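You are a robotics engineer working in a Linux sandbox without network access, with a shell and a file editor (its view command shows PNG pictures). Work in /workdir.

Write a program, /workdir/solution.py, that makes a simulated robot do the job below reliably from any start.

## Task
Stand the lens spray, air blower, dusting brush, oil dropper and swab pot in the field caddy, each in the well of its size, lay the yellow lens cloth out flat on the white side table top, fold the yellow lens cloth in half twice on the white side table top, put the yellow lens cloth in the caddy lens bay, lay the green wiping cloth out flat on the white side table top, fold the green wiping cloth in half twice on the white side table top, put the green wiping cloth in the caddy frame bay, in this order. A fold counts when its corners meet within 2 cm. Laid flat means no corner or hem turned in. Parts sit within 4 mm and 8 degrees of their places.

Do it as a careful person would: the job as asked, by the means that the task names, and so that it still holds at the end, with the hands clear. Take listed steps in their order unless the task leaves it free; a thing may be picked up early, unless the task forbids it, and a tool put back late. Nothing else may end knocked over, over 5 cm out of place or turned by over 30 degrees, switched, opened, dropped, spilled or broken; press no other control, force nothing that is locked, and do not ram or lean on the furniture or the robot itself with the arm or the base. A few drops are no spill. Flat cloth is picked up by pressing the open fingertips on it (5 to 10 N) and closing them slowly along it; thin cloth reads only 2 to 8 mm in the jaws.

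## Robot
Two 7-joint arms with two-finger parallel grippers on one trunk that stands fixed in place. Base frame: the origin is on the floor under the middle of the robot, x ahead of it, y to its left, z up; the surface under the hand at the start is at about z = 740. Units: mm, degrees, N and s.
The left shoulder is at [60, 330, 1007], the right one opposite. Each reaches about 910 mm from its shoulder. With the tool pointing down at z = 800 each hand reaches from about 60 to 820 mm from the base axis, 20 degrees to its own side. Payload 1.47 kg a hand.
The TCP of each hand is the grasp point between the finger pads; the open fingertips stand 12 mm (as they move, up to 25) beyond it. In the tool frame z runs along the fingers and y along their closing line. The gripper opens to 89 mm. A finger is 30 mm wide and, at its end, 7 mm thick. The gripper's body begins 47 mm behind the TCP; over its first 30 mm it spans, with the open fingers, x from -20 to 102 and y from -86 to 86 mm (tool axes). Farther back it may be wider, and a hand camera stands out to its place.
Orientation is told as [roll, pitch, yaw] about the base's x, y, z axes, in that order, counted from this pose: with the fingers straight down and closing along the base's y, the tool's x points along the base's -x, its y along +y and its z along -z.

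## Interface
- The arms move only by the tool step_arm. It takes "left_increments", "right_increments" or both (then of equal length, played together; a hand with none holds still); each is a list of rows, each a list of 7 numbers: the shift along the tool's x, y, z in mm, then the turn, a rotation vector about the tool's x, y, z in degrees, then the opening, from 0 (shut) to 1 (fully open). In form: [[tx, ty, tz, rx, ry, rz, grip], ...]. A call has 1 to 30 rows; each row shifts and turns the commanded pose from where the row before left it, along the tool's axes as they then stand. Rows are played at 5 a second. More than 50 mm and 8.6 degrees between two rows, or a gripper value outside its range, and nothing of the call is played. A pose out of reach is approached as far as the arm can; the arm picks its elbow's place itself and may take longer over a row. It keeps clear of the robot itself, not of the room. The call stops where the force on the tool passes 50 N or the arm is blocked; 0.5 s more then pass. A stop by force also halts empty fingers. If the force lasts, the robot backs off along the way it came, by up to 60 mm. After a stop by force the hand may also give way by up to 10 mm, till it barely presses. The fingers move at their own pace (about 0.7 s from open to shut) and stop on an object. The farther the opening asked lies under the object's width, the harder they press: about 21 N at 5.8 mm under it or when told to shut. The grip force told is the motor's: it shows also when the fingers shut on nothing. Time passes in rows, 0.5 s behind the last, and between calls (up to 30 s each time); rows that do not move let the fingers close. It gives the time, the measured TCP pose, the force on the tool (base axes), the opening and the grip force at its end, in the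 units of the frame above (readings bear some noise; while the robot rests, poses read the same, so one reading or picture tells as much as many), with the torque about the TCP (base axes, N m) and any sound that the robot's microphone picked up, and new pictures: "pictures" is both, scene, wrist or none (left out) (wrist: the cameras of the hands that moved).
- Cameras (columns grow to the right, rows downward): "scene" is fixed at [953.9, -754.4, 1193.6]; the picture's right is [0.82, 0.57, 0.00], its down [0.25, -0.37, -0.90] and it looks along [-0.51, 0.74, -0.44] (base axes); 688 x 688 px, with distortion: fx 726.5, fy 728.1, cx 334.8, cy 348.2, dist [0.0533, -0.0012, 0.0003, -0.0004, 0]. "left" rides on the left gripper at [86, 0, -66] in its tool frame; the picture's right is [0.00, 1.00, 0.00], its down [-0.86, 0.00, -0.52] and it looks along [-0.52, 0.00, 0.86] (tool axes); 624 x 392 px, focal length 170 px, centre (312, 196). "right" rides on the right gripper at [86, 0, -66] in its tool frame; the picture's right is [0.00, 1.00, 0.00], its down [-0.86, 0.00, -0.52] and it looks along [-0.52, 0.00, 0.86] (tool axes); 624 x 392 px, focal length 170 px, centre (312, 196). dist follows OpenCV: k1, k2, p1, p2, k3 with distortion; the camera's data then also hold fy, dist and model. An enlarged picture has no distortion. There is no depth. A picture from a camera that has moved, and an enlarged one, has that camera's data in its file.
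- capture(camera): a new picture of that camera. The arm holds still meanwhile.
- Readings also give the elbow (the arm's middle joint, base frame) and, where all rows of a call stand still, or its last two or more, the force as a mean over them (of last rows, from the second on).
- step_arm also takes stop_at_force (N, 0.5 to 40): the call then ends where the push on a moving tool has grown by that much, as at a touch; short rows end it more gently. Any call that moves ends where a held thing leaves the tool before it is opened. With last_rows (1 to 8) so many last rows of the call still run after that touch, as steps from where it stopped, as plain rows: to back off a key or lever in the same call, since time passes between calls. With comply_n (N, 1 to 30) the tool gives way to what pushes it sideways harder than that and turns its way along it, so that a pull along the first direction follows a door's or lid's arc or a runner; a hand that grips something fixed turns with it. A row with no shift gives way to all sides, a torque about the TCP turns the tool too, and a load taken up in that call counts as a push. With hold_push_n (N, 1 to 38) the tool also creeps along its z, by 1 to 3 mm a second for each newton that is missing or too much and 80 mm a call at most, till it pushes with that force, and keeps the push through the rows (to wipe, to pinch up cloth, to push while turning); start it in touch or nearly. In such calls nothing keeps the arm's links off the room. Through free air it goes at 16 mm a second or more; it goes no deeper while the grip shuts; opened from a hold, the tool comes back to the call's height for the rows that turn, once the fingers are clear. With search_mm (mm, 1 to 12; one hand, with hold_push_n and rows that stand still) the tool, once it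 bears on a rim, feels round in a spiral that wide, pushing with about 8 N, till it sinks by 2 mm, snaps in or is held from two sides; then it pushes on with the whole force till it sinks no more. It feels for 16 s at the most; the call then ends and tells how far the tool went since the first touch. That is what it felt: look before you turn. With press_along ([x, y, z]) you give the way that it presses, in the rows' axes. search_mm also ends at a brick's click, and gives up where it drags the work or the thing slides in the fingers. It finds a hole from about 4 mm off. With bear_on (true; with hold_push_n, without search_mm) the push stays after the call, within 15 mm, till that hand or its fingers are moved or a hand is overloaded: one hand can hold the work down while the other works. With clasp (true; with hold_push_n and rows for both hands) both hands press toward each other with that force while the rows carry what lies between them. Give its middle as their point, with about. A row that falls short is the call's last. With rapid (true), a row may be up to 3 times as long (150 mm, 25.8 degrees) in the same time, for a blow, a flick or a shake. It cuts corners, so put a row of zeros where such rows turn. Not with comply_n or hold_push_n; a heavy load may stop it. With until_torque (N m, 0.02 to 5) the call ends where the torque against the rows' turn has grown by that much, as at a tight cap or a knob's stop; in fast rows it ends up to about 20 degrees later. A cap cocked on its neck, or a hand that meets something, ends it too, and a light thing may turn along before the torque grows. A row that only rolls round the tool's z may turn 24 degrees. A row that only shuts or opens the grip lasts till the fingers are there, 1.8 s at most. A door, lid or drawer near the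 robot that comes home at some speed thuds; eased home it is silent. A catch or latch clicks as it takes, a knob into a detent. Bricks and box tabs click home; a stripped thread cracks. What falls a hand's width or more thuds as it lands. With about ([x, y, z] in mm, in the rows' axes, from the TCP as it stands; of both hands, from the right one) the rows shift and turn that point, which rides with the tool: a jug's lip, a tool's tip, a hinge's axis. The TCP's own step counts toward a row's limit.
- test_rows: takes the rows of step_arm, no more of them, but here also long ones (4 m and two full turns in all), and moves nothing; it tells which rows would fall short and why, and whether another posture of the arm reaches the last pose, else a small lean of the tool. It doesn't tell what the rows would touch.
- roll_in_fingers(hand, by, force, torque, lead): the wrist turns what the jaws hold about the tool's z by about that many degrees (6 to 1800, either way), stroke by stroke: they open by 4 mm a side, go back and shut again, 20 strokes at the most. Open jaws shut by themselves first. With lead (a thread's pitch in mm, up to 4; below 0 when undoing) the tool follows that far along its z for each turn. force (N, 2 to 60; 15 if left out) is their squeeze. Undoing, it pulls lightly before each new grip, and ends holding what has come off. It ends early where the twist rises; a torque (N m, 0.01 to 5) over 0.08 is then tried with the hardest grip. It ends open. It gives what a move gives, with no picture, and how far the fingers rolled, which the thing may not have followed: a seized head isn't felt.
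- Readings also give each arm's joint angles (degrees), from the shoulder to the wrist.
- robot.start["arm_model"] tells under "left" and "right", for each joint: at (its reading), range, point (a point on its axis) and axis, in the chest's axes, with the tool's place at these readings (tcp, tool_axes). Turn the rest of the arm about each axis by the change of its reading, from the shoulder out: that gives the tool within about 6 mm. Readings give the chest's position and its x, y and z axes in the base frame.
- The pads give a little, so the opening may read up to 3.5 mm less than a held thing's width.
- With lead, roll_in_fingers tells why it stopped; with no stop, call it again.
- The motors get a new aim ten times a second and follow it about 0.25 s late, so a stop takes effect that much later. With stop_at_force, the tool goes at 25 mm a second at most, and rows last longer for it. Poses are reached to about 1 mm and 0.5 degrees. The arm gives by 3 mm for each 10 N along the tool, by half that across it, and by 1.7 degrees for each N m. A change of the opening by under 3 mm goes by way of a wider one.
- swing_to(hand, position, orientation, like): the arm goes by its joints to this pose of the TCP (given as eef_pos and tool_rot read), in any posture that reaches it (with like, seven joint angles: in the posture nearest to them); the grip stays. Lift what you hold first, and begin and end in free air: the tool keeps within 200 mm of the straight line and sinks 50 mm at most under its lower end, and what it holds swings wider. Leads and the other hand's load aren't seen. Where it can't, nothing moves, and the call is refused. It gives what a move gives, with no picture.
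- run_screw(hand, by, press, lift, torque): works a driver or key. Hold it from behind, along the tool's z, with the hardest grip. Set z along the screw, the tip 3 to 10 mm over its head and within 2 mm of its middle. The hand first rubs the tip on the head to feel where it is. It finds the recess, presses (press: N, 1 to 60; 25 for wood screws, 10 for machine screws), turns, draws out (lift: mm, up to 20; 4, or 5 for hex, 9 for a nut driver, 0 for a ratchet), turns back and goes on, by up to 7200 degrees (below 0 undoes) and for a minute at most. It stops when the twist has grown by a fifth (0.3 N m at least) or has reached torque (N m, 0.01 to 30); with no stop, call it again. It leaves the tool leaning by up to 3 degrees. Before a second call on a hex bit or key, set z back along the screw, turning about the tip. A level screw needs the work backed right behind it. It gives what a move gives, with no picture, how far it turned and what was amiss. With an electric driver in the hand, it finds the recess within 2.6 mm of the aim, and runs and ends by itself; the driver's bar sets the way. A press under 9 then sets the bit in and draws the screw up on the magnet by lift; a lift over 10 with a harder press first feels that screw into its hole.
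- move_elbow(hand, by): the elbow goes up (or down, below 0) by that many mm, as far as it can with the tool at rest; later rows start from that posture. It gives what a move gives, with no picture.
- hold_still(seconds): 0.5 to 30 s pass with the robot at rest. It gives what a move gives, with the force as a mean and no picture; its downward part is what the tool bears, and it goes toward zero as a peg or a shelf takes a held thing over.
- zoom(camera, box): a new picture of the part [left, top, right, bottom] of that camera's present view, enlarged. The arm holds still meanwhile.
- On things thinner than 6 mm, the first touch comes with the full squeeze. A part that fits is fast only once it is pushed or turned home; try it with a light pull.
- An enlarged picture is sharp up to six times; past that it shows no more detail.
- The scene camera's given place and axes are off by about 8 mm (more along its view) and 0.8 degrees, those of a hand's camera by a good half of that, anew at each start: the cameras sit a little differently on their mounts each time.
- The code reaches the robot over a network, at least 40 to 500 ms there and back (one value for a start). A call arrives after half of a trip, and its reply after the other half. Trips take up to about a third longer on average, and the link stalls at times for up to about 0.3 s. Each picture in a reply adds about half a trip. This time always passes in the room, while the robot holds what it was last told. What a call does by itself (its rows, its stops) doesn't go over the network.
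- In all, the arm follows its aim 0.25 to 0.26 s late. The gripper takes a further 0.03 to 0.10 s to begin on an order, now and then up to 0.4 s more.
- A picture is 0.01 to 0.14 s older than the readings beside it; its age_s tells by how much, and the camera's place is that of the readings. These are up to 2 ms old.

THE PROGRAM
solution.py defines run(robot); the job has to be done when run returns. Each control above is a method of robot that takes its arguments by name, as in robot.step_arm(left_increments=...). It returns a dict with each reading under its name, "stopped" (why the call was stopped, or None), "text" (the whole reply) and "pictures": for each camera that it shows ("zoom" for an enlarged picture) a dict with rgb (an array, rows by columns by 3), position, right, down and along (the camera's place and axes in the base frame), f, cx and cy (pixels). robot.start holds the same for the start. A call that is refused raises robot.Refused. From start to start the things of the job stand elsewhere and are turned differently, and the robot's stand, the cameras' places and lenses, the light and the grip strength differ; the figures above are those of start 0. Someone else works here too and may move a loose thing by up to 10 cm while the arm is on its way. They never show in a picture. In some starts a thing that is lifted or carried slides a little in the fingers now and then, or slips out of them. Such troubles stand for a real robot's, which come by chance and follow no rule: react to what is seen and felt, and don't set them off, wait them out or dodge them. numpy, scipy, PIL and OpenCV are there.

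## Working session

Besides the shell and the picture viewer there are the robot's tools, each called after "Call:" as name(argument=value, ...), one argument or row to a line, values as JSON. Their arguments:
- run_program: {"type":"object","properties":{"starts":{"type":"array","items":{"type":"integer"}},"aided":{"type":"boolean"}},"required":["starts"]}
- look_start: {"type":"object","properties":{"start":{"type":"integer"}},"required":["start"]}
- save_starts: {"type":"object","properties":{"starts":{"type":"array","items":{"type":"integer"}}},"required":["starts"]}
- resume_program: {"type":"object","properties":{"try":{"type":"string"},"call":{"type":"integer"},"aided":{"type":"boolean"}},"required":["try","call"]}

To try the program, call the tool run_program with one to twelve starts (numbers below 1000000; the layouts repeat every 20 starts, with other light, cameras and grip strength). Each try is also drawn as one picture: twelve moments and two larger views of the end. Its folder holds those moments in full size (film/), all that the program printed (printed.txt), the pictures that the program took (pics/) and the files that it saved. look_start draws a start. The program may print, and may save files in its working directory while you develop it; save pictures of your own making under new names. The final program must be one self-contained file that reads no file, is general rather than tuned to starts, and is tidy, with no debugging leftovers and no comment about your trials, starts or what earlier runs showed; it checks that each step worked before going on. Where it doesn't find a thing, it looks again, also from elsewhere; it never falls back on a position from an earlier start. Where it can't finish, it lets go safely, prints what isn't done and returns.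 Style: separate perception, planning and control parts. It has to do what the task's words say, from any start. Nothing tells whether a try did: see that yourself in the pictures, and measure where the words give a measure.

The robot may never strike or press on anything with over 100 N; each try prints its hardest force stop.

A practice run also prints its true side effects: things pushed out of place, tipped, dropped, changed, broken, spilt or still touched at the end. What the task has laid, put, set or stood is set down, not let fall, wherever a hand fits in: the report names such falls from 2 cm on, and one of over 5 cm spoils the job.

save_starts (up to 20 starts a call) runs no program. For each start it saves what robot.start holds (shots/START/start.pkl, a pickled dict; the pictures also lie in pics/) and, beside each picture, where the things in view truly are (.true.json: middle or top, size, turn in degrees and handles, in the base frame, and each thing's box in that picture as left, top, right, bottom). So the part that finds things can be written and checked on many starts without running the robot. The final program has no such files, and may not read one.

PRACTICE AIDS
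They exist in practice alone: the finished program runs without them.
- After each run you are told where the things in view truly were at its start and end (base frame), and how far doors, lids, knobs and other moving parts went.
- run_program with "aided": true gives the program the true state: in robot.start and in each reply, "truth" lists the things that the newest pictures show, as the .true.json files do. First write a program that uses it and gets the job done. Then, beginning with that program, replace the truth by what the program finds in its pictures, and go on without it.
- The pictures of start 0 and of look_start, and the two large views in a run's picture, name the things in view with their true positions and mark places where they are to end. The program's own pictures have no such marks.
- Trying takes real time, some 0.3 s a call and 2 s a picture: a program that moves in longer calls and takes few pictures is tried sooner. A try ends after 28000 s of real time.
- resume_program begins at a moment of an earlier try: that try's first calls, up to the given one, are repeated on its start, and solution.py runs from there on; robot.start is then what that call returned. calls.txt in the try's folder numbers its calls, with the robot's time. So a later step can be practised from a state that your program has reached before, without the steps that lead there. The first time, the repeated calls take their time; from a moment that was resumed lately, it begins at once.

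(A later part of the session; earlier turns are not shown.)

Call:
run_program(
  starts=[0,1,2,3,4,6,7,8,9,10,11,12],
  aided=true,
)

```text
start 0: the program ran to its end; ended at 196 s after 110 calls; force stops 0; side effects: none; picture: runs/019_start0/film.png
truly, at the start (base frame, mm): dusting brush middle [456.0, 71.0, 785.0], turned 96.0 degrees; lens spray middle [407.0, -5.0, 790.0], turned -105.0 degrees; oil dropper middle [397.0, 150.0, 772.0], turned -116.0 degrees; air blower middle [592.0, 2.0, 799.0], turned -49.0 degrees; swab pot middle [536.0, 107.0, 780.0], turned -38.0 degrees; yellow lens cloth middle [467.0, 313.0, 755.0], its own corners [[390.0, 346.0, 741.0], [441.0, 320.0, 741.0], [547.0, 216.0, 741.0], [405.0, 313.0, 760.0]], 27% lying open; white side table top top [610.0, 98.0, 740.0], turned -90.0 degrees; caddy lens bay top [444.0, -177.0, 744.0], turned -90.0 degrees; green wiping cloth middle [615.0, 322.0, 757.0], its own corners [[648.0, 371.0, 741.0], [671.0, 303.0, 742.0], [655.0, 305.0, 780.0], [521.0, 347.0, 741.0]], 26% lying open; caddy frame bay top [609.0, -177.0, 744.0], turned -90.0 degrees; field caddy middle [588.0, -177.0, 757.0], turned -90.0 degrees; stub aerial middle [545.0, -349.0, 795.0], turned -90.0 degrees; green key cap middle [383.0, -365.0, 775.0], turned -90.0 degrees; stub aerial middle [545.0, -393.0, 795.0], turned -90.0 degrees; round cell middle [433.0, -415.0, 781.0], turned -90.0 degrees; round cell middle [485.0, -415.0, 781.0], turned -90.0 degrees
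truly, at the end (base frame, mm): dusting brush middle [717.0, -116.0, 789.0], turned 57.0 degrees; lens spray middle [716.0, -177.0, 793.0], turned -136.0 degrees; oil dropper middle [716.0, -237.0, 776.0], turned -163.0 degrees; air blower middle [780.0, -133.0, 803.0], turned -57.0 degrees; swab pot middle [780.0, -220.0, 784.0], turned -83.0 degrees; yellow lens cloth middle [467.0, 313.0, 755.0], its own corners [[390.0, 346.0, 741.0], [441.0, 320.0, 741.0], [547.0, 216.0, 741.0], [405.0, 313.0, 760.0]], 27% lying open; white side table top top [610.0, 98.0, 740.0], turned -90.0 degrees; caddy lens bay top [445.0, -177.0, 744.0], turned -90.0 degrees; green wiping cloth middle [615.0, 322.0, 757.0], its own corners [[648.0, 371.0, 741.0], [671.0, 303.0, 742.0], [655.0, 305.0, 780.0], [521.0, 347.0, 741.0]], 26% lying open; caddy frame bay top [610.0, -177.0, 744.0], turned -90.0 degrees; green key cap middle [383.0, -365.0, 775.0], turned -90.0 degrees; red key cap middle [383.0, -415.0, 775.0], turned -90.0 degrees; round cell middle [433.0, -415.0, 781.0], turned -90.0 degrees; menu knob middle [383.0, -467.0, 778.0], turned -90.0 degrees; round cell middle [485.0, -415.0, 781.0], turned -90.0 degrees; cell holder middle [465.0, -415.0, 771.0], turned -90.0 degrees
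truly, parts that move: bench scale tare button slides from 0 (shut) to 2 (open) mm: -0 at the start, -0 to -0 on the way, -0 at the end
: 2
[101 t183 r330]   held [-8.3, 0.9, -2.3] 5.24 0.63 true [0.0, -0.2, 0.6] 1
  [102] > hardest press of base, trunk or arm so far: 52 N
  [102] > stops so far: 2
  [103] > hardest press of base, trunk or arm so far: 52 N
  [103] > stops so far: 2
  [104] > hardest press of base, trunk or arm so far: 52 N
  [104] > stops so far: 2
  [105] > hardest press of base, trunk or arm so far: 52 N
  [105] > stops so far: 2
  [106] > hardest press of base, trunk or arm so far: 52 N
  [106] > stops so far: 2
[106 t189 r339]   high -0.50 [-0.5, -0.8, 3.7]
  [107] > hardest press of base, trunk or arm so far: 52 N
  [107] > stops so far: 2
  [108] > hardest press of base, trunk or arm so far: 52 N
  [108] > stops so far: 2
[109 t193 r345]   seated [-0.3, -0.4, 0.0] 0.63 [780.0, -220.0, 784.0] 0
  [110] > hardest press of base, trunk or arm so far: 52 N
  [110] > stops so far: 2
[110 t196 r348] END
....................................................................................................................................................................................................................................................................................................................................................................................................................................................................................................................................................................................................................................................................................................................................................................................................................................................................................................................................................................................................................................................................................................................................................................................................................................................................................................................................................................................................................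............................................................................................................................................................................................................................................

start 1: the program ran to its end; ended at 139 s after 46 calls; force stops 0; side effects: none; picture: runs/019_start1/film.png
truly, at the start (base frame, mm): dusting brush middle [451.0, 97.0, 785.0], turned 59.0 degrees; lens spray middle [601.0, 62.0, 790.0], turned 105.0 degrees; oil dropper middle [577.0, 140.0, 772.0], turned -123.0 degrees; air blower middle [456.0, 20.0, 799.0], turned -97.0 degrees; swab pot middle [531.0, 72.0, 780.0], turned 120.0 degrees; yellow lens cloth middle [517.0, 313.0, 755.0], its own corners [[440.0, 346.0, 741.0], [491.0, 320.0, 741.0], [597.0, 216.0, 741.0], [455.0, 313.0, 760.0]], 27% lying open; white side table top top [660.0, 98.0, 740.0], turned -90.0 degrees; caddy lens bay top [494.0, -177.0, 744.0], turned -90.0 degrees; green wiping cloth middle [665.0, 322.0, 757.0], its own corners [[698.0, 371.0, 741.0], [721.0, 303.0, 742.0], [705.0, 305.0, 780.0], [571.0, 347.0, 741.0]], 26% lying open; caddy frame bay top [659.0, -177.0, 744.0], turned -90.0 degrees; field caddy middle [638.0, -177.0, 757.0], turned -90.0 degrees; stub aerial middle [595.0, -349.0, 795.0], turned -90.0 degrees; green key cap middle [433.0, -365.0, 775.0], turned -90.0 degrees; stub aerial middle [595.0, -393.0, 795.0], turned -90.0 degrees; round cell middle [483.0, -415.0, 781.0], turned -90.0 degrees; red key cap middle [433.0, -415.0, 775.0], turned -90.0 degrees
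truly, at the end (base frame, mm): dusting brush middle [451.0, 97.0, 785.0], turned 59.0 degrees; lens spray middle [701.0, -20.0, 756.0], turned 180.0 degrees; oil dropper middle [577.0, 140.0, 772.0], turned -123.0 degrees; air blower middle [456.0, 20.0, 799.0], turned -97.0 degrees; swab pot middle [531.0, 72.0, 780.0], turned 120.0 degrees; yellow lens cloth middle [517.0, 313.0, 755.0], its own corners [[440.0, 346.0, 741.0], [491.0, 320.0, 741.0], [597.0, 216.0, 741.0], [455.0, 313.0, 760.0]], 27% lying open; white side table top top [660.0, 98.0, 740.0], turned -90.0 degrees; caddy lens bay top [494.0, -177.0, 744.0], turned -90.0 degrees; green wiping cloth middle [665.0, 322.0, 757.0], its own corners [[698.0, 371.0, 741.0], [721.0, 303.0, 742.0], [705.0, 305.0, 780.0], [571.0, 347.0, 741.0]], 26% lying open; caddy frame bay top [659.0, -177.0, 744.0], turned -90.0 degrees; field caddy middle [638.0, -177.0, 757.0], turned -90.0 degrees; stub aerial middle [595.0, -349.0, 795.0], turned -90.0 degrees; bench scale middle [745.0, -385.0, 769.0], turned -90.0 degrees; stub aerial middle [595.0, -393.0, 795.0], turned -90.0 degrees; bench scale tare button middle [666.0, -434.0, 779.0], slid to -0.0 (shut 0.0, open 2.0); stub aerial middle [595.0, -437.0, 795.0], turned -90.0 degrees
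truly, parts that move: bench scale tare button slides from 0 (shut) to 2 (open) mm: -0 at the start, -0 to -0 on the way, -0 at the end
 press of base, trunk or arm so far: 63 N
  [45] > stops so far: 14
[45 t138 r255]   check lens spray 0.35 0.00 [1.0, 3.9]
[45 t138 r255]   check air blower 0.00 247.74 [-0.5, -1.5]
[45 t138 r255]   check dusting brush 0.00 276.67 [0.0, 0.3]
[45 t138 r255]   check oil dropper 0.68 205.92 [0.2, -1.0]
[45 t138 r255]   check swab pot 0.09 194.46 [0.1, -0.0]
[46 t138 r257] lens spray heading 25.56 room 20.77 hover [3.9, -6.7] 0.20
Traceback (most recent call last):
  File "/workdir/dev/harness.py", line 40, in wrapped
    try: body(SPY)
         ~~~~^^^^^
  File "solution.py", line 5, in body
    for tool in TOOLS: work.stand_in_well(tool)
                       ~~~~~~~~~~~~~~~~~~^^^^^^
  File "/workdir/src/g_tools.py", line 89, in stand_in_well
    raise Trouble(f"the {tool.name} could not be stood in its well")
lib.Trouble: the lens spray could not be stood in its well
[46 t138 r257] END
....................................................................................................................................................................................................................................................................................................................................................................................................................................................................................................................................................................................................................................................................................................................................................................................................................................................................................................................................................................................................................................................................................................................................................................................................................................................................................................................................................................................................................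............................................................................................................................................................................................................................................

start 2: the program ran to its end; ended at 178 s after 105 calls; force stops 0; side effects: none; picture: runs/019_start2/film.png
truly, at the start (base frame, mm): dusting brush middle [517.0, 192.0, 785.0], turned 102.0 degrees; lens spray middle [575.0, -49.0, 790.0], turned 116.0 degrees; oil dropper middle [390.0, 39.0, 772.0], turned -101.0 degrees; air blower middle [649.0, 73.0, 799.0], turned -11.0 degrees; swab pot middle [495.0, 6.0, 780.0], turned 53.0 degrees; yellow lens cloth middle [517.0, 313.0, 755.0], its own corners [[440.0, 346.0, 741.0], [491.0, 320.0, 741.0], [597.0, 216.0, 741.0], [455.0, 313.0, 760.0]], 27% lying open; white side table top top [660.0, 98.0, 740.0], turned -90.0 degrees; caddy lens bay top [494.0, -177.0, 744.0], turned -90.0 degrees; green wiping cloth middle [665.0, 322.0, 757.0], its own corners [[698.0, 371.0, 741.0], [721.0, 303.0, 742.0], [705.0, 305.0, 780.0], [571.0, 347.0, 741.0]], 26% lying open; caddy frame bay top [659.0, -177.0, 744.0], turned -90.0 degrees; field caddy middle [638.0, -177.0, 757.0], turned -90.0 degrees; green key cap middle [433.0, -365.0, 775.0], turned -90.0 degrees; stub aerial middle [595.0, -349.0, 795.0], turned -90.0 degrees; round cell middle [483.0, -415.0, 781.0], turned -90.0 degrees; stub aerial middle [595.0, -393.0, 795.0], turned -90.0 degrees; red key cap middle [433.0, -415.0, 775.0], turned -90.0 degrees
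truly, at the end (base frame, mm): dusting brush middle [766.0, -118.0, 789.0], turned 54.0 degrees; lens spray middle [766.0, -177.0, 793.0], turned 50.0 degrees; oil dropper middle [766.0, -238.0, 776.0], turned -142.0 degrees; air blower middle [830.0, -135.0, 803.0], turned -31.0 degrees; swab pot middle [831.0, -221.0, 784.0], turned 8.0 degrees; yellow lens cloth middle [517.0, 313.0, 755.0], its own corners [[440.0, 346.0, 741.0], [491.0, 320.0, 741.0], [597.0, 216.0, 741.0], [455.0, 313.0, 760.0]], 27% lying open; white side table top top [660.0, 98.0, 740.0], turned -90.0 degrees; caddy lens bay top [494.0, -177.0, 744.0], turned -90.0 degrees; green wiping cloth middle [665.0, 322.0, 757.0], its own corners [[698.0, 371.0, 741.0], [721.0, 303.0, 742.0], [705.0, 305.0, 780.0], [571.0, 347.0, 741.0]], 26% lying open; caddy frame bay top [659.0, -177.0, 744.0], turned -90.0 degrees; green key cap middle [433.0, -365.0, 775.0], turned -90.0 degrees; red key cap middle [433.0, -415.0, 775.0], turned -90.0 degrees; round cell middle [483.0, -415.0, 781.0], turned -90.0 degrees; menu knob middle [433.0, -467.0, 778.0], turned -90.0 degrees; cell holder middle [515.0, -415.0, 771.0], turned -90.0 degrees; round cell middle [535.0, -415.0, 781.0], turned -90.0 degrees
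truly, parts that move: bench scale tare button slides from 0 (shut) to 2 (open) mm: -0 at the start, -0 to -0 on the way, -0 at the end
95] > stops so far: 2
  [96] > hardest press of base, trunk or arm so far: 66 N
  [96] > stops so far: 2
[97 t165 r282]   heading -6.96 room 13.27 caddy [637.8, -177.5] -0.09 0.24
  [98] > hardest press of base, trunk or arm so far: 66 N
  [98] > stops so far: 2
[99 t168 r286]   held [-0.2, 0.0, -1.5] 0.22 0.49 true [0.5, 0.3, -0.4] 0
  [100] > hardest press of base, trunk or arm so far: 66 N
  [100] > stops so far: 2
  [101] > hardest press of base, trunk or arm so far: 66 N
  [101] > stops so far: 2
[101 t171 r291]   high 0.50 [0.3, 0.3, 0.9]
  [102] > hardest press of base, trunk or arm so far: 66 N
  [102] > stops so far: 2
  [103] > hardest press of base, trunk or arm so far: 66 N
  [103] > stops so far: 2
[104 t174 r296]   seated [-0.1, -0.6, 0.0] 0.56 [831.0, -221.0, 784.0] 0
  [105] > hardest press of base, trunk or arm so far: 66 N
  [105] > stops so far: 2
[105 t178 r299] END
....................................................................................................................................................................................................................................................................................................................................................................................................................................................................................................................................................................................................................................................................................................................................................................................................................................................................................................................................................................................................................................................................................................................................................................................................................................................................................................................................................................................................................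............................................................................................................................................................................................................................................

start 3: the program ran to its end; ended at 189 s after 112 calls; force stops 0; side effects: none; picture: runs/019_start3/film.png
truly, at the start (base frame, mm): dusting brush middle [638.0, 56.0, 785.0], turned 119.0 degrees; lens spray middle [643.0, 110.0, 790.0], turned -98.0 degrees; oil dropper middle [620.0, -11.0, 772.0], turned 145.0 degrees; air blower middle [688.0, -30.0, 799.0], turned 94.0 degrees; swab pot middle [533.0, 149.0, 780.0], turned 50.0 degrees; yellow lens cloth middle [517.0, 313.0, 755.0], its own corners [[440.0, 346.0, 741.0], [491.0, 320.0, 741.0], [597.0, 216.0, 741.0], [455.0, 313.0, 760.0]], 27% lying open; white side table top top [660.0, 98.0, 740.0], turned -90.0 degrees; caddy lens bay top [494.0, -177.0, 744.0], turned -90.0 degrees; green wiping cloth middle [665.0, 322.0, 757.0], its own corners [[698.0, 371.0, 741.0], [721.0, 303.0, 742.0], [705.0, 305.0, 780.0], [571.0, 347.0, 741.0]], 26% lying open; caddy frame bay top [659.0, -177.0, 744.0], turned -90.0 degrees; green key cap middle [433.0, -365.0, 775.0], turned -90.0 degrees; stub aerial middle [595.0, -349.0, 795.0], turned -90.0 degrees; field caddy middle [638.0, -177.0, 757.0], turned -90.0 degrees; round cell middle [483.0, -415.0, 781.0], turned -90.0 degrees; red key cap middle [433.0, -415.0, 775.0], turned -90.0 degrees; stub aerial middle [595.0, -393.0, 795.0], turned -90.0 degrees
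truly, at the end (base frame, mm): dusting brush middle [766.0, -118.0, 789.0], turned 85.0 degrees; lens spray middle [767.0, -178.0, 793.0], turned -167.0 degrees; oil dropper middle [765.0, -237.0, 776.0], turned 122.0 degrees; air blower middle [830.0, -135.0, 803.0], turned 78.0 degrees; swab pot middle [829.0, -220.0, 784.0], turned -2.0 degrees; yellow lens cloth middle [517.0, 313.0, 755.0], its own corners [[440.0, 346.0, 741.0], [491.0, 320.0, 741.0], [597.0, 216.0, 741.0], [455.0, 313.0, 760.0]], 27% lying open; white side table top top [660.0, 98.0, 740.0], turned -90.0 degrees; caddy lens bay top [494.0, -177.0, 744.0], turned -90.0 degrees; green wiping cloth middle [665.0, 322.0, 757.0], its own corners [[698.0, 371.0, 741.0], [721.0, 303.0, 742.0], [705.0, 305.0, 780.0], [571.0, 347.0, 741.0]], 26% lying open; caddy frame bay top [659.0, -177.0, 744.0], turned -90.0 degrees; green key cap middle [433.0, -365.0, 775.0], turned -90.0 degrees; red key cap middle [433.0, -415.0, 775.0], turned -90.0 degrees; round cell middle [483.0, -415.0, 781.0], turned -90.0 degrees; menu knob middle [433.0, -467.0, 778.0], turned -90.0 degrees; cell holder middle [515.0, -415.0, 771.0], turned -90.0 degrees; round cell middle [535.0, -415.0, 781.0], turned -90.0 degrees
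truly, parts that move: bench scale tare button slides from 0 (shut) to 2 (open) mm: -0 at the start, -0 to -0 on the way, -0 at the end; servo tester switch turns from -22 (shut) to 22 (open) degrees: -22 at the start, -22 to -22 on the way, -22 at the end
ar: 4
[103 t176 r323]   held [5.5, -0.7, -0.0] -4.15 0.49 true [-1.1, 0.5, 0.2] 0
  [104] > hardest press of base, trunk or arm so far: 60 N
  [104] > stops so far: 4
  [105] > hardest press of base, trunk or arm so far: 60 N
  [105] > stops so far: 4
  [106] > hardest press of base, trunk or arm so far: 60 N
  [106] > stops so far: 4
  [107] > hardest press of base, trunk or arm so far: 60 N
  [107] > stops so far: 4
  [108] > hardest press of base, trunk or arm so far: 60 N
  [108] > stops so far: 4
[108 t183 r332]   high 0.10 [0.6, -0.5, 1.3]
  [109] > hardest press of base, trunk or arm so far: 60 N
  [109] > stops so far: 4
  [110] > hardest press of base, trunk or arm so far: 60 N
  [110] > stops so far: 4
[111 t186 r336]   seated [-0.4, 0.1, 0.0] 0.68 [829.0, -220.0, 784.0] 0
  [112] > hardest press of base, trunk or arm so far: 60 N
  [112] > stops so far: 4
[112 t189 r339] END
...........................................................................................................................................................................................................................................................................................................................................................................................................................................................................................................................................................................................................................................................................................................................................................................................................................................................................................................................................................................................................................................................................................................................................................................................................................................................................................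.....................................................................................................................................................................................................................................................................................................................................................................

start 4: the program ran to its end; ended at 201 s after 111 calls; force stops 0; side effects: none; picture: runs/019_start4/film.png
truly, at the start (base frame, mm): dusting brush middle [413.0, 228.0, 785.0], turned 14.0 degrees; lens spray middle [291.0, 83.0, 790.0], turned -128.0 degrees; oil dropper middle [365.0, 228.0, 772.0], turned 165.0 degrees; air blower middle [426.0, 86.0, 799.0], turned -48.0 degrees; swab pot middle [584.0, 158.0, 780.0], turned 41.0 degrees; yellow lens cloth middle [417.0, 413.0, 755.0], its own corners [[340.0, 447.0, 741.0], [391.0, 420.0, 741.0], [497.0, 316.0, 741.0], [355.0, 414.0, 760.0]], 27% lying open; white side table top top [560.0, 198.0, 740.0], turned -90.0 degrees; caddy lens bay top [394.0, -77.0, 744.0], turned -90.0 degrees; green wiping cloth middle [564.0, 423.0, 757.0], its own corners [[598.0, 471.0, 741.0], [621.0, 403.0, 742.0], [605.0, 406.0, 780.0], [471.0, 448.0, 741.0]], 26% lying open; caddy frame bay top [559.0, -77.0, 744.0], turned -90.0 degrees; field caddy middle [538.0, -77.0, 757.0], turned -90.0 degrees; stub aerial middle [495.0, -249.0, 795.0], turned -90.0 degrees; stub aerial middle [495.0, -293.0, 795.0], turned -90.0 degrees; green key cap middle [333.0, -265.0, 775.0], turned -90.0 degrees; bench scale middle [645.0, -285.0, 769.0], turned -90.0 degrees; round cell middle [435.0, -315.0, 781.0], turned -90.0 degrees
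truly, at the end (base frame, mm): dusting brush middle [666.0, -18.0, 789.0], turned -2.0 degrees; lens spray middle [667.0, -78.0, 793.0], turned -177.0 degrees; oil dropper middle [666.0, -137.0, 776.0], turned 121.0 degrees; air blower middle [731.0, -35.0, 803.0], turned -83.0 degrees; swab pot middle [730.0, -121.0, 784.0], turned -5.0 degrees; yellow lens cloth middle [417.0, 413.0, 755.0], its own corners [[340.0, 447.0, 741.0], [391.0, 420.0, 741.0], [497.0, 316.0, 741.0], [355.0, 414.0, 760.0]], 27% lying open; white side table top top [560.0, 198.0, 740.0], turned -90.0 degrees; caddy lens bay top [394.0, -77.0, 744.0], turned -90.0 degrees; green wiping cloth middle [564.0, 423.0, 757.0], its own corners [[598.0, 471.0, 741.0], [621.0, 403.0, 742.0], [605.0, 406.0, 780.0], [471.0, 448.0, 741.0]], 26% lying open; caddy frame bay top [559.0, -77.0, 744.0], turned -90.0 degrees; green key cap middle [333.0, -265.0, 775.0], turned -90.0 degrees; red key cap middle [333.0, -315.0, 775.0], turned -90.0 degrees; round cell middle [383.0, -315.0, 781.0], turned -90.0 degrees; menu knob middle [333.0, -367.0, 778.0], turned -90.0 degrees; round cell middle [435.0, -315.0, 781.0], turned -90.0 degrees; cell holder middle [415.0, -315.0, 771.0], turned -90.0 degrees
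truly, parts that move: bench scale tare button slides from 0 (shut) to 2 (open) mm: -0 at the start, -0 to -0 on the way, -0 at the end
g 61.33 room 100.00 hover [1.1, -0.5] 0.52
[75 t146 r269]   down [1.1, -0.7] 0.42
[77 t149 r272]   closed 15.60 28.30 [0.6, 0.4, 1.2]
[80 t156 r284]   heading 17.57 room 2.95 caddy [538.7, -78.2] 0.09 0.58
[82 t159 r289]   held [2.3, 0.7, -6.9] 4.30 0.27 true [0.6, -0.3, -1.1] 0
[85 t164 r296]   high 0.80 [-0.2, 0.2, 0.1]
[88 t167 r302]   seated [-0.4, -0.2, 0.0] 0.50 [666.0, -137.0, 776.0] 0
[90 t172 r307]   check swab pot 0.63 0.00 [-1.0, 0.5]
[91 t172 r308] swab pot heading 42.88 room 90.12 hover [0.5, -0.9] 0.48
[95 t177 r316]   down [0.7, -1.0] 0.42
[97 t180 r319]   closed 49.40 28.00 [0.5, 0.0, 0.9]
[100 t185 r327]   heading -2.69 room 13.36 caddy [538.8, -77.4] -0.12 0.27
[102 t187 r331]   held [5.0, -0.2, -0.2] -4.01 0.49 true [0.6, 0.2, 0.0] 0
[107 t195 r341]   high 0.30 [0.5, 0.6, 0.4]
[110 t198 r346]   seated [0.1, -0.8, 0.0] 0.60 [730.0, -121.0, 784.0] 0
[111 t201 r349] END
....................................................................................................................................................................................................................................................................................................................................................................................................................................................................................................................................................................................................................................................................................................................................................................................................................................................................................................................................................................................................................................................................................................................................................................................................................................................................................................................................................................................................................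............................................................................................................................................................................................................................................

start 6: the program ran to its end; ended at 272 s after 107 calls; force stops 0; side effects: none; picture: runs/019_start6/film.png
truly, at the start (base frame, mm): dusting brush middle [458.0, 131.0, 785.0], turned 6.0 degrees; lens spray middle [373.0, 95.0, 790.0], turned -11.0 degrees; oil dropper middle [407.0, 168.0, 772.0], turned 25.0 degrees; air blower middle [540.0, 118.0, 799.0], turned -167.0 degrees; swab pot middle [463.0, 38.0, 780.0], turned 129.0 degrees; yellow lens cloth middle [418.0, 363.0, 755.0], its own corners [[340.0, 397.0, 741.0], [391.0, 370.0, 741.0], [497.0, 266.0, 741.0], [355.0, 363.0, 760.0]], 27% lying open; white side table top top [560.0, 148.0, 740.0], turned -90.0 degrees; caddy lens bay top [394.0, -127.0, 744.0], turned -90.0 degrees; green wiping cloth middle [565.0, 372.0, 757.0], its own corners [[598.0, 421.0, 741.0], [621.0, 353.0, 742.0], [605.0, 355.0, 780.0], [471.0, 397.0, 741.0]], 26% lying open; caddy frame bay top [559.0, -127.0, 744.0], turned -90.0 degrees; field caddy middle [538.0, -127.0, 757.0], turned -90.0 degrees; stub aerial middle [495.0, -299.0, 795.0], turned -90.0 degrees; stub aerial middle [495.0, -343.0, 795.0], turned -90.0 degrees; green key cap middle [333.0, -315.0, 775.0], turned -90.0 degrees; round cell middle [435.0, -365.0, 781.0], turned -90.0 degrees; round cell middle [383.0, -365.0, 781.0], turned -90.0 degrees
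truly, at the end (base frame, mm): dusting brush middle [666.0, -67.0, 789.0], turned -85.0 degrees; lens spray middle [667.0, -128.0, 793.0], turned -52.0 degrees; oil dropper middle [426.0, 206.0, 748.0], turned -3.0 degrees; air blower middle [729.0, -84.0, 803.0], turned -169.0 degrees; swab pot middle [463.0, 38.0, 780.0], turned 129.0 degrees; yellow lens cloth middle [418.0, 363.0, 755.0], its own corners [[340.0, 397.0, 741.0], [391.0, 370.0, 741.0], [497.0, 266.0, 741.0], [355.0, 363.0, 760.0]], 27% lying open; white side table top top [560.0, 148.0, 740.0], turned -90.0 degrees; caddy lens bay top [394.0, -127.0, 744.0], turned -90.0 degrees; green wiping cloth middle [565.0, 372.0, 757.0], its own corners [[598.0, 421.0, 741.0], [621.0, 353.0, 742.0], [605.0, 355.0, 780.0], [471.0, 397.0, 741.0]], 26% lying open; caddy frame bay top [559.0, -127.0, 744.0], turned -90.0 degrees; field caddy middle [538.0, -127.0, 757.0], turned -90.0 degrees; stub aerial middle [495.0, -299.0, 795.0], turned -90.0 degrees; bench scale middle [645.0, -335.0, 769.0], turned -90.0 degrees; stub aerial middle [495.0, -343.0, 795.0], turned -90.0 degrees; bench scale tare button middle [566.0, -384.0, 779.0], slid to -0.0 (shut 0.0, open 2.0); stub aerial middle [495.0, -387.0, 795.0], turned -90.0 degrees
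truly, parts that move: bench scale tare button slides from 0 (shut) to 2 (open) mm: -0 at the start, -0 to -0 on the way, -0 at the end
5 t262 r461] oil dropper None [426.0, 206.0]
[105 t262 r461] swab pot ([463.0, 37.2, 740.0] [0.0, 0.0, 1.0]) [463.0, 38.0]
[107 t272 r477] caddy [538.9, -127.5] 0.00 0.39
[107 t272 r477] air blower ([732.0, -85.2, 740.0] [0.0, 0.0, 1.0]) [729.0, -84.0]
[107 t272 r478] dusting brush None [666.0, -67.0]
[107 t272 r478] oil dropper None [426.0, 206.0]
[107 t272 r478] swab pot ([462.6, 36.9, 740.0] [0.0, 0.0, 1.0]) [463.0, 38.0]
Traceback (most recent call last):
  File "/workdir/dev/harness.py", line 40, in wrapped
    try: body(SPY)
         ~~~~^^^^^
  File "solution.py", line 5, in body
    for tool in TOOLS: work.stand_in_well(tool)
                       ~~~~~~~~~~~~~~~~~~^^^^^^
  File "/workdir/src/g_tools.py", line 89, in stand_in_well
    raise Trouble(f"the {tool.name} could not be stood in its well")
lib.Trouble: the oil dropper could not be stood in its well
[107 t272 r478] END
....................................................................................................................................................................................................................................................................................................................................................................................................................................................................................................................................................................................................................................................................................................................................................................................................................................................................................................................................................................................................................................................................................................................................................................................................................................................................................................................................................................................................................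............................................................................................................................................................................................................................................

start 7: the program ran to its end; ended at 272 s after 111 calls; force stops 0; side effects: none; picture: runs/019_start7/film.png
truly, at the start (base frame, mm): dusting brush middle [555.0, 134.0, 785.0], turned 59.0 degrees; lens spray middle [365.0, 235.0, 790.0], turned -18.0 degrees; oil dropper middle [402.0, 67.0, 772.0], turned -84.0 degrees; air blower middle [455.0, -1.0, 799.0], turned 161.0 degrees; swab pot middle [581.0, -31.0, 780.0], turned 153.0 degrees; yellow lens cloth middle [467.0, 313.0, 755.0], its own corners [[390.0, 347.0, 741.0], [441.0, 320.0, 741.0], [547.0, 216.0, 741.0], [405.0, 314.0, 760.0]], 27% lying open; white side table top top [610.0, 99.0, 740.0], turned -90.0 degrees; caddy lens bay top [444.0, -177.0, 744.0], turned -90.0 degrees; green wiping cloth middle [614.0, 323.0, 757.0], its own corners [[648.0, 371.0, 741.0], [671.0, 303.0, 742.0], [655.0, 306.0, 780.0], [521.0, 348.0, 741.0]], 26% lying open; caddy frame bay top [609.0, -177.0, 744.0], turned -90.0 degrees; green key cap middle [383.0, -365.0, 775.0], turned -90.0 degrees; field caddy middle [588.0, -177.0, 757.0], turned -90.0 degrees; stub aerial middle [545.0, -349.0, 795.0], turned -90.0 degrees; round cell middle [433.0, -415.0, 781.0], turned -90.0 degrees; red key cap middle [383.0, -415.0, 775.0], turned -90.0 degrees; stub aerial middle [545.0, -393.0, 795.0], turned -90.0 degrees
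truly, at the end (base frame, mm): dusting brush middle [709.0, -120.0, 789.0], turned 15.0 degrees; lens spray middle [709.0, -181.0, 793.0], turned -63.0 degrees; oil dropper middle [709.0, -241.0, 776.0], turned -126.0 degrees; air blower middle [774.0, -138.0, 803.0], turned 136.0 degrees; swab pot middle [772.0, -223.0, 784.0], turned 117.0 degrees; yellow lens cloth middle [467.0, 313.0, 755.0], its own corners [[390.0, 347.0, 741.0], [441.0, 320.0, 741.0], [547.0, 216.0, 741.0], [405.0, 314.0, 760.0]], 27% lying open; white side table top top [610.0, 99.0, 740.0], turned -90.0 degrees; caddy lens bay top [437.0, -179.0, 744.0], turned -90.0 degrees; green wiping cloth middle [614.0, 323.0, 757.0], its own corners [[648.0, 371.0, 741.0], [671.0, 303.0, 742.0], [655.0, 306.0, 780.0], [521.0, 348.0, 741.0]], 26% lying open; caddy frame bay top [602.0, -180.0, 744.0], turned -90.0 degrees; green key cap middle [383.0, -365.0, 775.0], turned -90.0 degrees; red key cap middle [383.0, -415.0, 775.0], turned -90.0 degrees; round cell middle [433.0, -415.0, 781.0], turned -90.0 degrees; menu knob middle [383.0, -467.0, 778.0], turned -90.0 degrees; round cell middle [485.0, -415.0, 781.0], turned -90.0 degrees; cell holder middle [465.0, -415.0, 771.0], turned -90.0 degrees
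truly, parts that move: bench scale tare button slides from 0 (shut) to 2 (open) mm: -0 at the start, -0 to -0 on the way, -0 at the end
: 3
[102 t253 r389]   held [-0.5, 0.1, -1.9] -0.44 0.64 true [-0.2, -0.5, -0.1] 0
  [103] > hardest press of base, trunk or arm so far: 45 N
  [103] > stops so far: 3
  [104] > hardest press of base, trunk or arm so far: 45 N
  [104] > stops so far: 3
  [105] > hardest press of base, trunk or arm so far: 45 N
  [105] > stops so far: 3
  [106] > hardest press of base, trunk or arm so far: 45 N
  [106] > stops so far: 3
  [107] > hardest press of base, trunk or arm so far: 45 N
  [107] > stops so far: 3
[107 t263 r404]   high 0.00 [-1.2, 0.4, 0.2]
  [108] > hardest press of base, trunk or arm so far: 45 N
  [108] > stops so far: 3
  [109] > hardest press of base, trunk or arm so far: 45 N
  [109] > stops so far: 3
[110 t267 r413]   seated [-0.4, 0.9, 0.0] 0.64 [772.0, -223.0, 784.0] 0
  [111] > hardest press of base, trunk or arm so far: 45 N
  [111] > stops so far: 3
[111 t271 r417] END
....................................................................................................................................................................................................................................................................................................................................................................................................................................................................................................................................................................................................................................................................................................................................................................................................................................................................................................................................................................................................................................................................................................................................................................................................................................................................................................................................................................................................................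............................................................................................................................................................................................................................................

start 8: the program ran to its end; ended at 324 s after 151 calls; force stops 0; side effects: none; picture: runs/019_start8/film.png
truly, at the start (base frame, mm): dusting brush middle [279.0, -21.0, 785.0], turned -9.0 degrees; lens spray middle [399.0, 25.0, 790.0], turned -123.0 degrees; oil dropper middle [564.0, 3.0, 772.0], turned 16.0 degrees; air blower middle [466.0, -20.0, 799.0], turned 77.0 degrees; swab pot middle [322.0, 143.0, 780.0], turned 116.0 degrees; yellow lens cloth middle [367.0, 313.0, 755.0], its own corners [[290.0, 347.0, 741.0], [341.0, 320.0, 741.0], [447.0, 216.0, 741.0], [305.0, 314.0, 760.0]], 27% lying open; white side table top top [510.0, 99.0, 740.0], turned -90.0 degrees; caddy lens bay top [344.0, -177.0, 744.0], turned -90.0 degrees; green wiping cloth middle [514.0, 323.0, 757.0], its own corners [[548.0, 371.0, 741.0], [571.0, 303.0, 742.0], [555.0, 306.0, 780.0], [421.0, 348.0, 741.0]], 26% lying open; caddy frame bay top [509.0, -177.0, 744.0], turned -90.0 degrees; field caddy middle [488.0, -177.0, 757.0], turned -90.0 degrees; stub aerial middle [445.0, -349.0, 795.0], turned -90.0 degrees; stub aerial middle [445.0, -393.0, 795.0], turned -90.0 degrees; green key cap middle [283.0, -365.0, 775.0], turned -90.0 degrees
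truly, at the end (base frame, mm): dusting brush middle [616.0, -117.0, 789.0], turned -67.0 degrees; lens spray middle [616.0, -177.0, 793.0], turned -153.0 degrees; oil dropper middle [616.0, -238.0, 776.0], turned -7.0 degrees; air blower middle [680.0, -134.0, 803.0], turned 52.0 degrees; swab pot middle [322.0, 143.0, 780.0], turned 116.0 degrees; yellow lens cloth middle [367.0, 313.0, 755.0], its own corners [[290.0, 347.0, 741.0], [341.0, 320.0, 741.0], [447.0, 216.0, 741.0], [305.0, 314.0, 760.0]], 27% lying open; white side table top top [510.0, 99.0, 740.0], turned -90.0 degrees; caddy lens bay top [344.0, -177.0, 744.0], turned -90.0 degrees; green wiping cloth middle [514.0, 323.0, 757.0], its own corners [[548.0, 371.0, 741.0], [571.0, 303.0, 742.0], [555.0, 306.0, 780.0], [421.0, 348.0, 741.0]], 26% lying open; caddy frame bay top [509.0, -177.0, 744.0], turned -90.0 degrees; field caddy middle [488.0, -177.0, 757.0], turned -90.0 degrees
truly, parts that move: bench scale tare button slides from 0 (shut) to 2 (open) mm: -0 at the start, -0 to -0 on the way, -0 at the end
heading 60.99 room 45.95 hover [-0.0, -0.1] 0.37
  [147] > hardest press of base, trunk or arm so far: 51 N
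  [147] > stops so far: 12
  [148] > hardest press of base, trunk or arm so far: 51 N
  [148] > stops so far: 12
[149 t320 r523]   down [1.5, 0.1] 0.29
  [150] > hardest press of base, trunk or arm so far: 51 N
  [150] > stops so far: 12
  [151] > hardest press of base, trunk or arm so far: 51 N
  [151] > stops so far: 12
Traceback (most recent call last):
  File "/workdir/dev/harness.py", line 40, in wrapped
    try: body(SPY)
         ~~~~^^^^^
  File "solution.py", line 5, in body
    for tool in TOOLS: work.stand_in_well(tool)
                       ~~~~~~~~~~~~~~~~~~^^^^^^
  File "/workdir/src/g_tools.py", line 89, in stand_in_well
    raise Trouble(f"the {tool.name} could not be stood in its well")
lib.Trouble: the swab pot could not be stood in its well
[151 t323 r526] END
................................................................................................................................................................................................................................................................................................................................................................................................................................................................................................................................................................................................................................................................................................................................................................................................................................................................................................................................................................................................................................................................................................................................................................................................................................................................................................................................................................................................................................................................................................................................................................................................................................................................

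start 9: the program ran to its end; ended at 224 s after 108 calls; force stops 0; side effects: none; picture: runs/019_start9/film.png
truly, at the start (base frame, mm): dusting brush middle [457.0, 141.0, 785.0], turned -69.0 degrees; lens spray middle [427.0, 4.0, 790.0], turned -84.0 degrees; oil dropper middle [349.0, 75.0, 772.0], turned 46.0 degrees; air blower middle [348.0, 9.0, 799.0], turned 62.0 degrees; swab pot middle [599.0, 4.0, 780.0], turned 141.0 degrees; yellow lens cloth middle [417.0, 313.0, 755.0], its own corners [[340.0, 347.0, 741.0], [391.0, 320.0, 741.0], [497.0, 216.0, 741.0], [355.0, 313.0, 760.0]], 27% lying open; white side table top top [560.0, 98.0, 740.0], turned -90.0 degrees; caddy lens bay top [394.0, -177.0, 744.0], turned -90.0 degrees; green wiping cloth middle [565.0, 322.0, 757.0], its own corners [[598.0, 371.0, 741.0], [621.0, 303.0, 742.0], [605.0, 305.0, 780.0], [471.0, 347.0, 741.0]], 26% lying open; caddy frame bay top [559.0, -177.0, 744.0], turned -90.0 degrees; field caddy middle [538.0, -177.0, 757.0], turned -90.0 degrees; stub aerial middle [495.0, -349.0, 795.0], turned -90.0 degrees; stub aerial middle [495.0, -393.0, 795.0], turned -90.0 degrees; green key cap middle [333.0, -365.0, 775.0], turned -90.0 degrees; round cell middle [435.0, -415.0, 781.0], turned -90.0 degrees; round cell middle [383.0, -415.0, 781.0], turned -90.0 degrees
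truly, at the end (base frame, mm): dusting brush middle [666.0, -118.0, 789.0], turned -119.0 degrees; lens spray middle [666.0, -178.0, 793.0], turned -162.0 degrees; oil dropper middle [666.0, -238.0, 776.0], turned -1.0 degrees; air blower middle [730.0, -134.0, 803.0], turned 29.0 degrees; swab pot middle [730.0, -220.0, 784.0], turned 103.0 degrees; yellow lens cloth middle [417.0, 313.0, 755.0], its own corners [[340.0, 347.0, 741.0], [391.0, 320.0, 741.0], [497.0, 216.0, 741.0], [355.0, 313.0, 760.0]], 27% lying open; white side table top top [560.0, 98.0, 740.0], turned -90.0 degrees; caddy lens bay top [394.0, -177.0, 744.0], turned -90.0 degrees; green wiping cloth middle [565.0, 322.0, 757.0], its own corners [[598.0, 371.0, 741.0], [621.0, 303.0, 742.0], [605.0, 305.0, 780.0], [471.0, 347.0, 741.0]], 26% lying open; caddy frame bay top [559.0, -177.0, 744.0], turned -90.0 degrees; green key cap middle [333.0, -365.0, 775.0], turned -90.0 degrees; red key cap middle [333.0, -415.0, 775.0], turned -90.0 degrees; round cell middle [383.0, -415.0, 781.0], turned -90.0 degrees; stub aerial middle [495.0, -349.0, 795.0], turned -90.0 degrees; round cell middle [435.0, -415.0, 781.0], turned -90.0 degrees; cell holder middle [415.0, -415.0, 771.0], turned -90.0 degrees
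truly, parts that move: bench scale tare button slides from 0 (shut) to 2 (open) mm: -0 at the start, -0 to -0 on the way, -0 at the end
stops so far: 2
[99 t207 r356]   heading -5.76 room 15.04 caddy [538.9, -177.3] -0.04 0.27
  [100] > hardest press of base, trunk or arm so far: 35 N
  [100] > stops so far: 2
[101 t210 r361]   held [1.0, -0.1, -2.0] -0.95 0.53 true [-0.2, -0.2, 0.3] 0
  [102] > hardest press of base, trunk or arm so far: 35 N
  [102] > stops so far: 2
  [103] > hardest press of base, trunk or arm so far: 35 N
  [103] > stops so far: 2
  [104] > hardest press of base, trunk or arm so far: 35 N
  [104] > stops so far: 2
[104 t217 r369]   high 0.40 [0.4, 0.0, -0.4]
  [105] > hardest press of base, trunk or arm so far: 35 N
  [105] > stops so far: 2
  [106] > hardest press of base, trunk or arm so far: 35 N
  [106] > stops so far: 2
[107 t220 r373]   seated [0.2, 0.1, 0.0] 0.60 [730.0, -220.0, 784.0] 0
  [108] > hardest press of base, trunk or arm so far: 35 N
  [108] > stops so far: 2
[108 t224 r376] END
....................................................................................................................................................................................................................................................................................................................................................................................................................................................................................................................................................................................................................................................................................................................................................................................................................................................................................................................................................................................................................................................................................................................................................................................................................................................................................................................................................................................................................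............................................................................................................................................................................................................................................

start 10: the program ran to its end; ended at 221 s after 57 calls; force stops 0; side effects: none; picture: runs/019_start10/film.png
truly, at the start (base frame, mm): dusting brush middle [457.0, 147.0, 785.0], turned 90.0 degrees; lens spray middle [321.0, 61.0, 790.0], turned 78.0 degrees; oil dropper middle [476.0, 104.0, 772.0], turned 117.0 degrees; air blower middle [485.0, 40.0, 799.0], turned 68.0 degrees; swab pot middle [536.0, 178.0, 780.0], turned -178.0 degrees; yellow lens cloth middle [367.0, 363.0, 755.0], its own corners [[290.0, 397.0, 741.0], [341.0, 370.0, 741.0], [447.0, 266.0, 741.0], [305.0, 364.0, 760.0]], 27% lying open; white side table top top [510.0, 148.0, 740.0], turned -90.0 degrees; caddy lens bay top [344.0, -127.0, 744.0], turned -90.0 degrees; green wiping cloth middle [514.0, 373.0, 757.0], its own corners [[548.0, 421.0, 741.0], [571.0, 353.0, 742.0], [555.0, 356.0, 780.0], [421.0, 398.0, 741.0]], 26% lying open; caddy frame bay top [509.0, -127.0, 744.0], turned -90.0 degrees; field caddy middle [488.0, -127.0, 757.0], turned -90.0 degrees; stub aerial middle [445.0, -299.0, 795.0], turned -90.0 degrees; stub aerial middle [445.0, -343.0, 795.0], turned -90.0 degrees; bench scale middle [595.0, -335.0, 769.0], turned -90.0 degrees; green key cap middle [283.0, -315.0, 775.0], turned -90.0 degrees; round cell middle [385.0, -365.0, 781.0], turned -90.0 degrees
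truly, at the end (base frame, mm): dusting brush middle [457.0, 147.0, 785.0], turned 90.0 degrees; lens spray middle [637.0, -177.0, 782.0], turned -113.0 degrees; oil dropper middle [476.0, 104.0, 772.0], turned 117.0 degrees; air blower middle [485.0, 40.0, 799.0], turned 68.0 degrees; swab pot middle [536.0, 178.0, 780.0], turned -178.0 degrees; yellow lens cloth middle [367.0, 363.0, 755.0], its own corners [[290.0, 397.0, 741.0], [341.0, 370.0, 741.0], [447.0, 266.0, 741.0], [305.0, 364.0, 760.0]], 27% lying open; caddy lens bay top [344.0, -127.0, 744.0], turned -90.0 degrees; green wiping cloth middle [514.0, 373.0, 757.0], its own corners [[548.0, 421.0, 741.0], [571.0, 353.0, 742.0], [555.0, 356.0, 780.0], [421.0, 398.0, 741.0]], 26% lying open; caddy frame bay top [509.0, -127.0, 744.0], turned -90.0 degrees; bench scale middle [595.0, -335.0, 769.0], turned -90.0 degrees; field caddy middle [488.0, -127.0, 757.0], turned -90.0 degrees; stub aerial middle [445.0, -299.0, 795.0], turned -90.0 degrees; bench scale tare button middle [516.0, -384.0, 779.0], slid to -0.0 (shut 0.0, open 2.0); stub aerial middle [445.0, -343.0, 795.0], turned -90.0 degrees; servo tester switch middle [725.0, -435.0, 791.0], turned to -22.0 degrees (shut -22.0, open 22.0); lint-free cloth middle [838.0, -340.0, 761.0], its own corners [[743.0, -267.0, 761.0], [744.0, -410.0, 761.0], [930.0, -410.0, 761.0], [929.0, -267.0, 761.0]], 100% lying open
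truly, parts that move: bench scale tare button slides from 0 (shut) to 2 (open) mm: -0 at the start, -0 to -0 on the way, -0 at the end; servo tester switch turns from -22 (shut) to 22 (open) degrees: -22 at the start, -22 to -22 on the way, -22 at the end
ss of base, trunk or arm so far: 60 N
  [56] > stops so far: 5
[56 t220 r374]   check lens spray 0.40 0.00 [-6.7, 6.2]
[56 t220 r374]   check air blower 0.00 272.97 [-0.3, 0.9]
[56 t220 r375]   check dusting brush 0.00 379.55 [-0.0, -0.2]
[56 t220 r375]   check oil dropper 0.00 333.02 [0.3, -0.3]
[56 t220 r375]   check swab pot 0.00 377.22 [-0.5, -0.4]
[57 t220 r376] lens spray heading -25.89 room 5.54 hover [11.2, -17.1] 0.21
Traceback (most recent call last):
  File "/workdir/dev/harness.py", line 40, in wrapped
    try: body(SPY)
         ~~~~^^^^^
  File "solution.py", line 5, in body
    for tool in TOOLS: work.stand_in_well(tool)
                       ~~~~~~~~~~~~~~~~~~^^^^^^
  File "/workdir/src/g_tools.py", line 89, in stand_in_well
    raise Trouble(f"the {tool.name} could not be stood in its well")
lib.Trouble: the lens spray could not be stood in its well
[57 t220 r376] END
...........................................................................................................................................................................................................................................................................................................................................................................................................................................................................................................................................................................................................................................................................................................................................................................................................................................................................................................................................................................................................................................................................................................................................................................................................................................................................................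.....................................................................................................................................................................................................................................................................................................................................................................

start 11: the program ran to its end; ended at 244 s after 88 calls; force stops 0; side effects: none; picture: runs/019_start11/film.png
truly, at the start (base frame, mm): dusting brush middle [529.0, -36.0, 785.0], turned -104.0 degrees; lens spray middle [318.0, 3.0, 790.0], turned 138.0 degrees; oil dropper middle [349.0, 77.0, 772.0], turned 167.0 degrees; air blower middle [405.0, 59.0, 799.0], turned 167.0 degrees; swab pot middle [626.0, 116.0, 780.0], turned -82.0 degrees; yellow lens cloth middle [417.0, 313.0, 755.0], its own corners [[340.0, 347.0, 741.0], [391.0, 320.0, 741.0], [497.0, 216.0, 741.0], [355.0, 313.0, 760.0]], 27% lying open; white side table top top [560.0, 98.0, 740.0], turned -90.0 degrees; caddy lens bay top [394.0, -177.0, 744.0], turned -90.0 degrees; green wiping cloth middle [565.0, 322.0, 757.0], its own corners [[598.0, 371.0, 741.0], [621.0, 303.0, 742.0], [605.0, 305.0, 780.0], [471.0, 347.0, 741.0]], 26% lying open; caddy frame bay top [559.0, -177.0, 744.0], turned -90.0 degrees; field caddy middle [538.0, -177.0, 757.0], turned -90.0 degrees; stub aerial middle [495.0, -349.0, 795.0], turned -90.0 degrees; stub aerial middle [495.0, -393.0, 795.0], turned -90.0 degrees; green key cap middle [333.0, -365.0, 775.0], turned -90.0 degrees; round cell middle [435.0, -415.0, 781.0], turned -90.0 degrees; round cell middle [383.0, -415.0, 781.0], turned -90.0 degrees
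truly, at the end (base frame, mm): dusting brush middle [529.0, -9.0, 753.0], turned 144.0 degrees; lens spray middle [666.0, -178.0, 793.0], turned 100.0 degrees; oil dropper middle [349.0, 77.0, 772.0], turned 167.0 degrees; air blower middle [730.0, -135.0, 803.0], turned 164.0 degrees; swab pot middle [626.0, 116.0, 780.0], turned -82.0 degrees; yellow lens cloth middle [417.0, 313.0, 755.0], its own corners [[340.0, 347.0, 741.0], [391.0, 320.0, 741.0], [497.0, 216.0, 741.0], [355.0, 313.0, 760.0]], 27% lying open; white side table top top [560.0, 98.0, 740.0], turned -90.0 degrees; caddy lens bay top [394.0, -177.0, 744.0], turned -90.0 degrees; green wiping cloth middle [565.0, 322.0, 757.0], its own corners [[598.0, 371.0, 741.0], [621.0, 303.0, 742.0], [605.0, 305.0, 780.0], [471.0, 347.0, 741.0]], 26% lying open; caddy frame bay top [559.0, -177.0, 744.0], turned -90.0 degrees; field caddy middle [538.0, -177.0, 757.0], turned -90.0 degrees; stub aerial middle [495.0, -349.0, 795.0], turned -90.0 degrees; bench scale middle [645.0, -385.0, 769.0], turned -90.0 degrees; stub aerial middle [495.0, -393.0, 795.0], turned -90.0 degrees; bench scale tare button middle [566.0, -434.0, 779.0], slid to -0.0 (shut 0.0, open 2.0); stub aerial middle [495.0, -437.0, 795.0], turned -90.0 degrees
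truly, parts that move: bench scale tare button slides from 0 (shut) to 2 (open) mm: -0 at the start, -0 to -0 on the way, -0 at the end
116.0]
  [87] > hardest press of base, trunk or arm so far: 65 N
  [87] > stops so far: 6
  [88] > hardest press of base, trunk or arm so far: 65 N
  [88] > stops so far: 6
[88 t244 r401] caddy [538.9, -175.5] -0.26 0.38
[88 t244 r401] dusting brush None [529.0, -9.0]
[88 t244 r401] oil dropper ([350.6, 78.4, 740.0] [0.0, 0.0, 1.0]) [349.0, 77.0]
[88 t244 r402] swab pot ([626.1, 116.3, 740.0] [0.0, 0.0, 1.0]) [626.0, 116.0]
Traceback (most recent call last):
  File "/workdir/dev/harness.py", line 40, in wrapped
    try: body(SPY)
         ~~~~^^^^^
  File "solution.py", line 5, in body
    for tool in TOOLS: work.stand_in_well(tool)
                       ~~~~~~~~~~~~~~~~~~^^^^^^
  File "/workdir/src/g_tools.py", line 89, in stand_in_well
    raise Trouble(f"the {tool.name} could not be stood in its well")
lib.Trouble: the dusting brush could not be stood in its well
[88 t244 r402] END
....................................................................................................................................................................................................................................................................................................................................................................................................................................................................................................................................................................................................................................................................................................................................................................................................................................................................................................................................................................................................................................................................................................................................................................................................................................................................................................................................................................................................................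............................................................................................................................................................................................................................................

start 12: the program ran to its end; ended at 187 s after 106 calls; force stops 0; side effects: none; picture: runs/019_start12/film.png
truly, at the start (base frame, mm): dusting brush middle [408.0, 126.0, 785.0], turned 91.0 degrees; lens spray middle [570.0, 47.0, 790.0], turned 129.0 degrees; oil dropper middle [364.0, 80.0, 772.0], turned 70.0 degrees; air blower middle [384.0, -5.0, 799.0], turned -133.0 degrees; swab pot middle [551.0, 190.0, 780.0], turned 13.0 degrees; yellow lens cloth middle [417.0, 313.0, 755.0], its own corners [[340.0, 347.0, 741.0], [391.0, 320.0, 741.0], [497.0, 216.0, 741.0], [355.0, 313.0, 760.0]], 27% lying open; white side table top top [560.0, 98.0, 740.0], turned -90.0 degrees; caddy lens bay top [394.0, -177.0, 744.0], turned -90.0 degrees; green wiping cloth middle [565.0, 322.0, 757.0], its own corners [[598.0, 371.0, 741.0], [621.0, 303.0, 742.0], [605.0, 305.0, 780.0], [471.0, 347.0, 741.0]], 26% lying open; caddy frame bay top [559.0, -177.0, 744.0], turned -90.0 degrees; field caddy middle [538.0, -177.0, 757.0], turned -90.0 degrees; stub aerial middle [495.0, -349.0, 795.0], turned -90.0 degrees; stub aerial middle [495.0, -393.0, 795.0], turned -90.0 degrees; green key cap middle [333.0, -365.0, 775.0], turned -90.0 degrees; round cell middle [435.0, -415.0, 781.0], turned -90.0 degrees; round cell middle [383.0, -415.0, 781.0], turned -90.0 degrees
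truly, at the end (base frame, mm): dusting brush middle [666.0, -118.0, 789.0], turned 31.0 degrees; lens spray middle [666.0, -177.0, 793.0], turned 107.0 degrees; oil dropper middle [666.0, -238.0, 776.0], turned 25.0 degrees; air blower middle [731.0, -135.0, 803.0], turned -161.0 degrees; swab pot middle [730.0, -220.0, 784.0], turned -39.0 degrees; yellow lens cloth middle [417.0, 313.0, 755.0], its own corners [[340.0, 347.0, 741.0], [391.0, 320.0, 741.0], [497.0, 216.0, 741.0], [355.0, 313.0, 760.0]], 27% lying open; white side table top top [560.0, 98.0, 740.0], turned -90.0 degrees; caddy lens bay top [394.0, -177.0, 744.0], turned -90.0 degrees; green wiping cloth middle [565.0, 322.0, 757.0], its own corners [[598.0, 371.0, 741.0], [621.0, 303.0, 742.0], [605.0, 305.0, 780.0], [471.0, 347.0, 741.0]], 26% lying open; caddy frame bay top [559.0, -177.0, 744.0], turned -90.0 degrees; green key cap middle [333.0, -365.0, 775.0], turned -90.0 degrees; red key cap middle [333.0, -415.0, 775.0], turned -90.0 degrees; round cell middle [383.0, -415.0, 781.0], turned -90.0 degrees; stub aerial middle [495.0, -349.0, 795.0], turned -90.0 degrees; round cell middle [435.0, -415.0, 781.0], turned -90.0 degrees; cell holder middle [415.0, -415.0, 771.0], turned -90.0 degrees
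truly, parts that move: bench scale tare button slides from 0 (shut) to 2 (open) mm: -0 at the start, -0 to -0 on the way, -0 at the end
s so far: 1
[86 t157 r272]   check swab pot 0.60 0.00 [-0.3, -0.8]
[87 t157 r273] swab pot heading 46.67 room 100.00 hover [0.7, 0.5] 0.48
  [88] > stops so far: 1
  [89] > stops so far: 1
[90 t162 r279]   down [1.1, 0.5] 0.35
  [91] > stops so far: 1
  [92] > stops so far: 1
[92 t165 r282]   closed 49.30 28.30 [0.9, 0.8, 1.9]
  [93] > stops so far: 1
  [94] > stops so far: 1
[95 t171 r293]   heading -5.71 room 14.79 caddy [538.6, -177.5] 0.05 0.23
  [96] > stops so far: 1
[97 t173 r297]   held [-0.7, 0.1, -2.6] -0.15 0.62 true [-1.0, -0.2, -0.3] 0
  [98] > stops so far: 1
  [99] > stops so far: 1
  [100] > stops so far: 1
  [101] > stops so far: 1
  [102] > stops so far: 1
[102 t180 r306]   high 1.00 [0.1, -0.2, -0.3]
  [103] > stops so far: 1
  [104] > stops so far: 1
[105 t184 r311]   seated [-0.5, 0.1, 0.0] 0.66 [730.0, -220.0, 784.0] 0
  [106] > stops so far: 1
[106 t187 r314] END
....................................................................................................................................................................................................................................................................................................................................................................................................................................................................................................................................................................................................................................................................................................................................................................................................................................................................................................................................................................................................................................................................................................................................................................................................................................................................................................................................................................................................................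............................................................................................................................................................................................................................................
```

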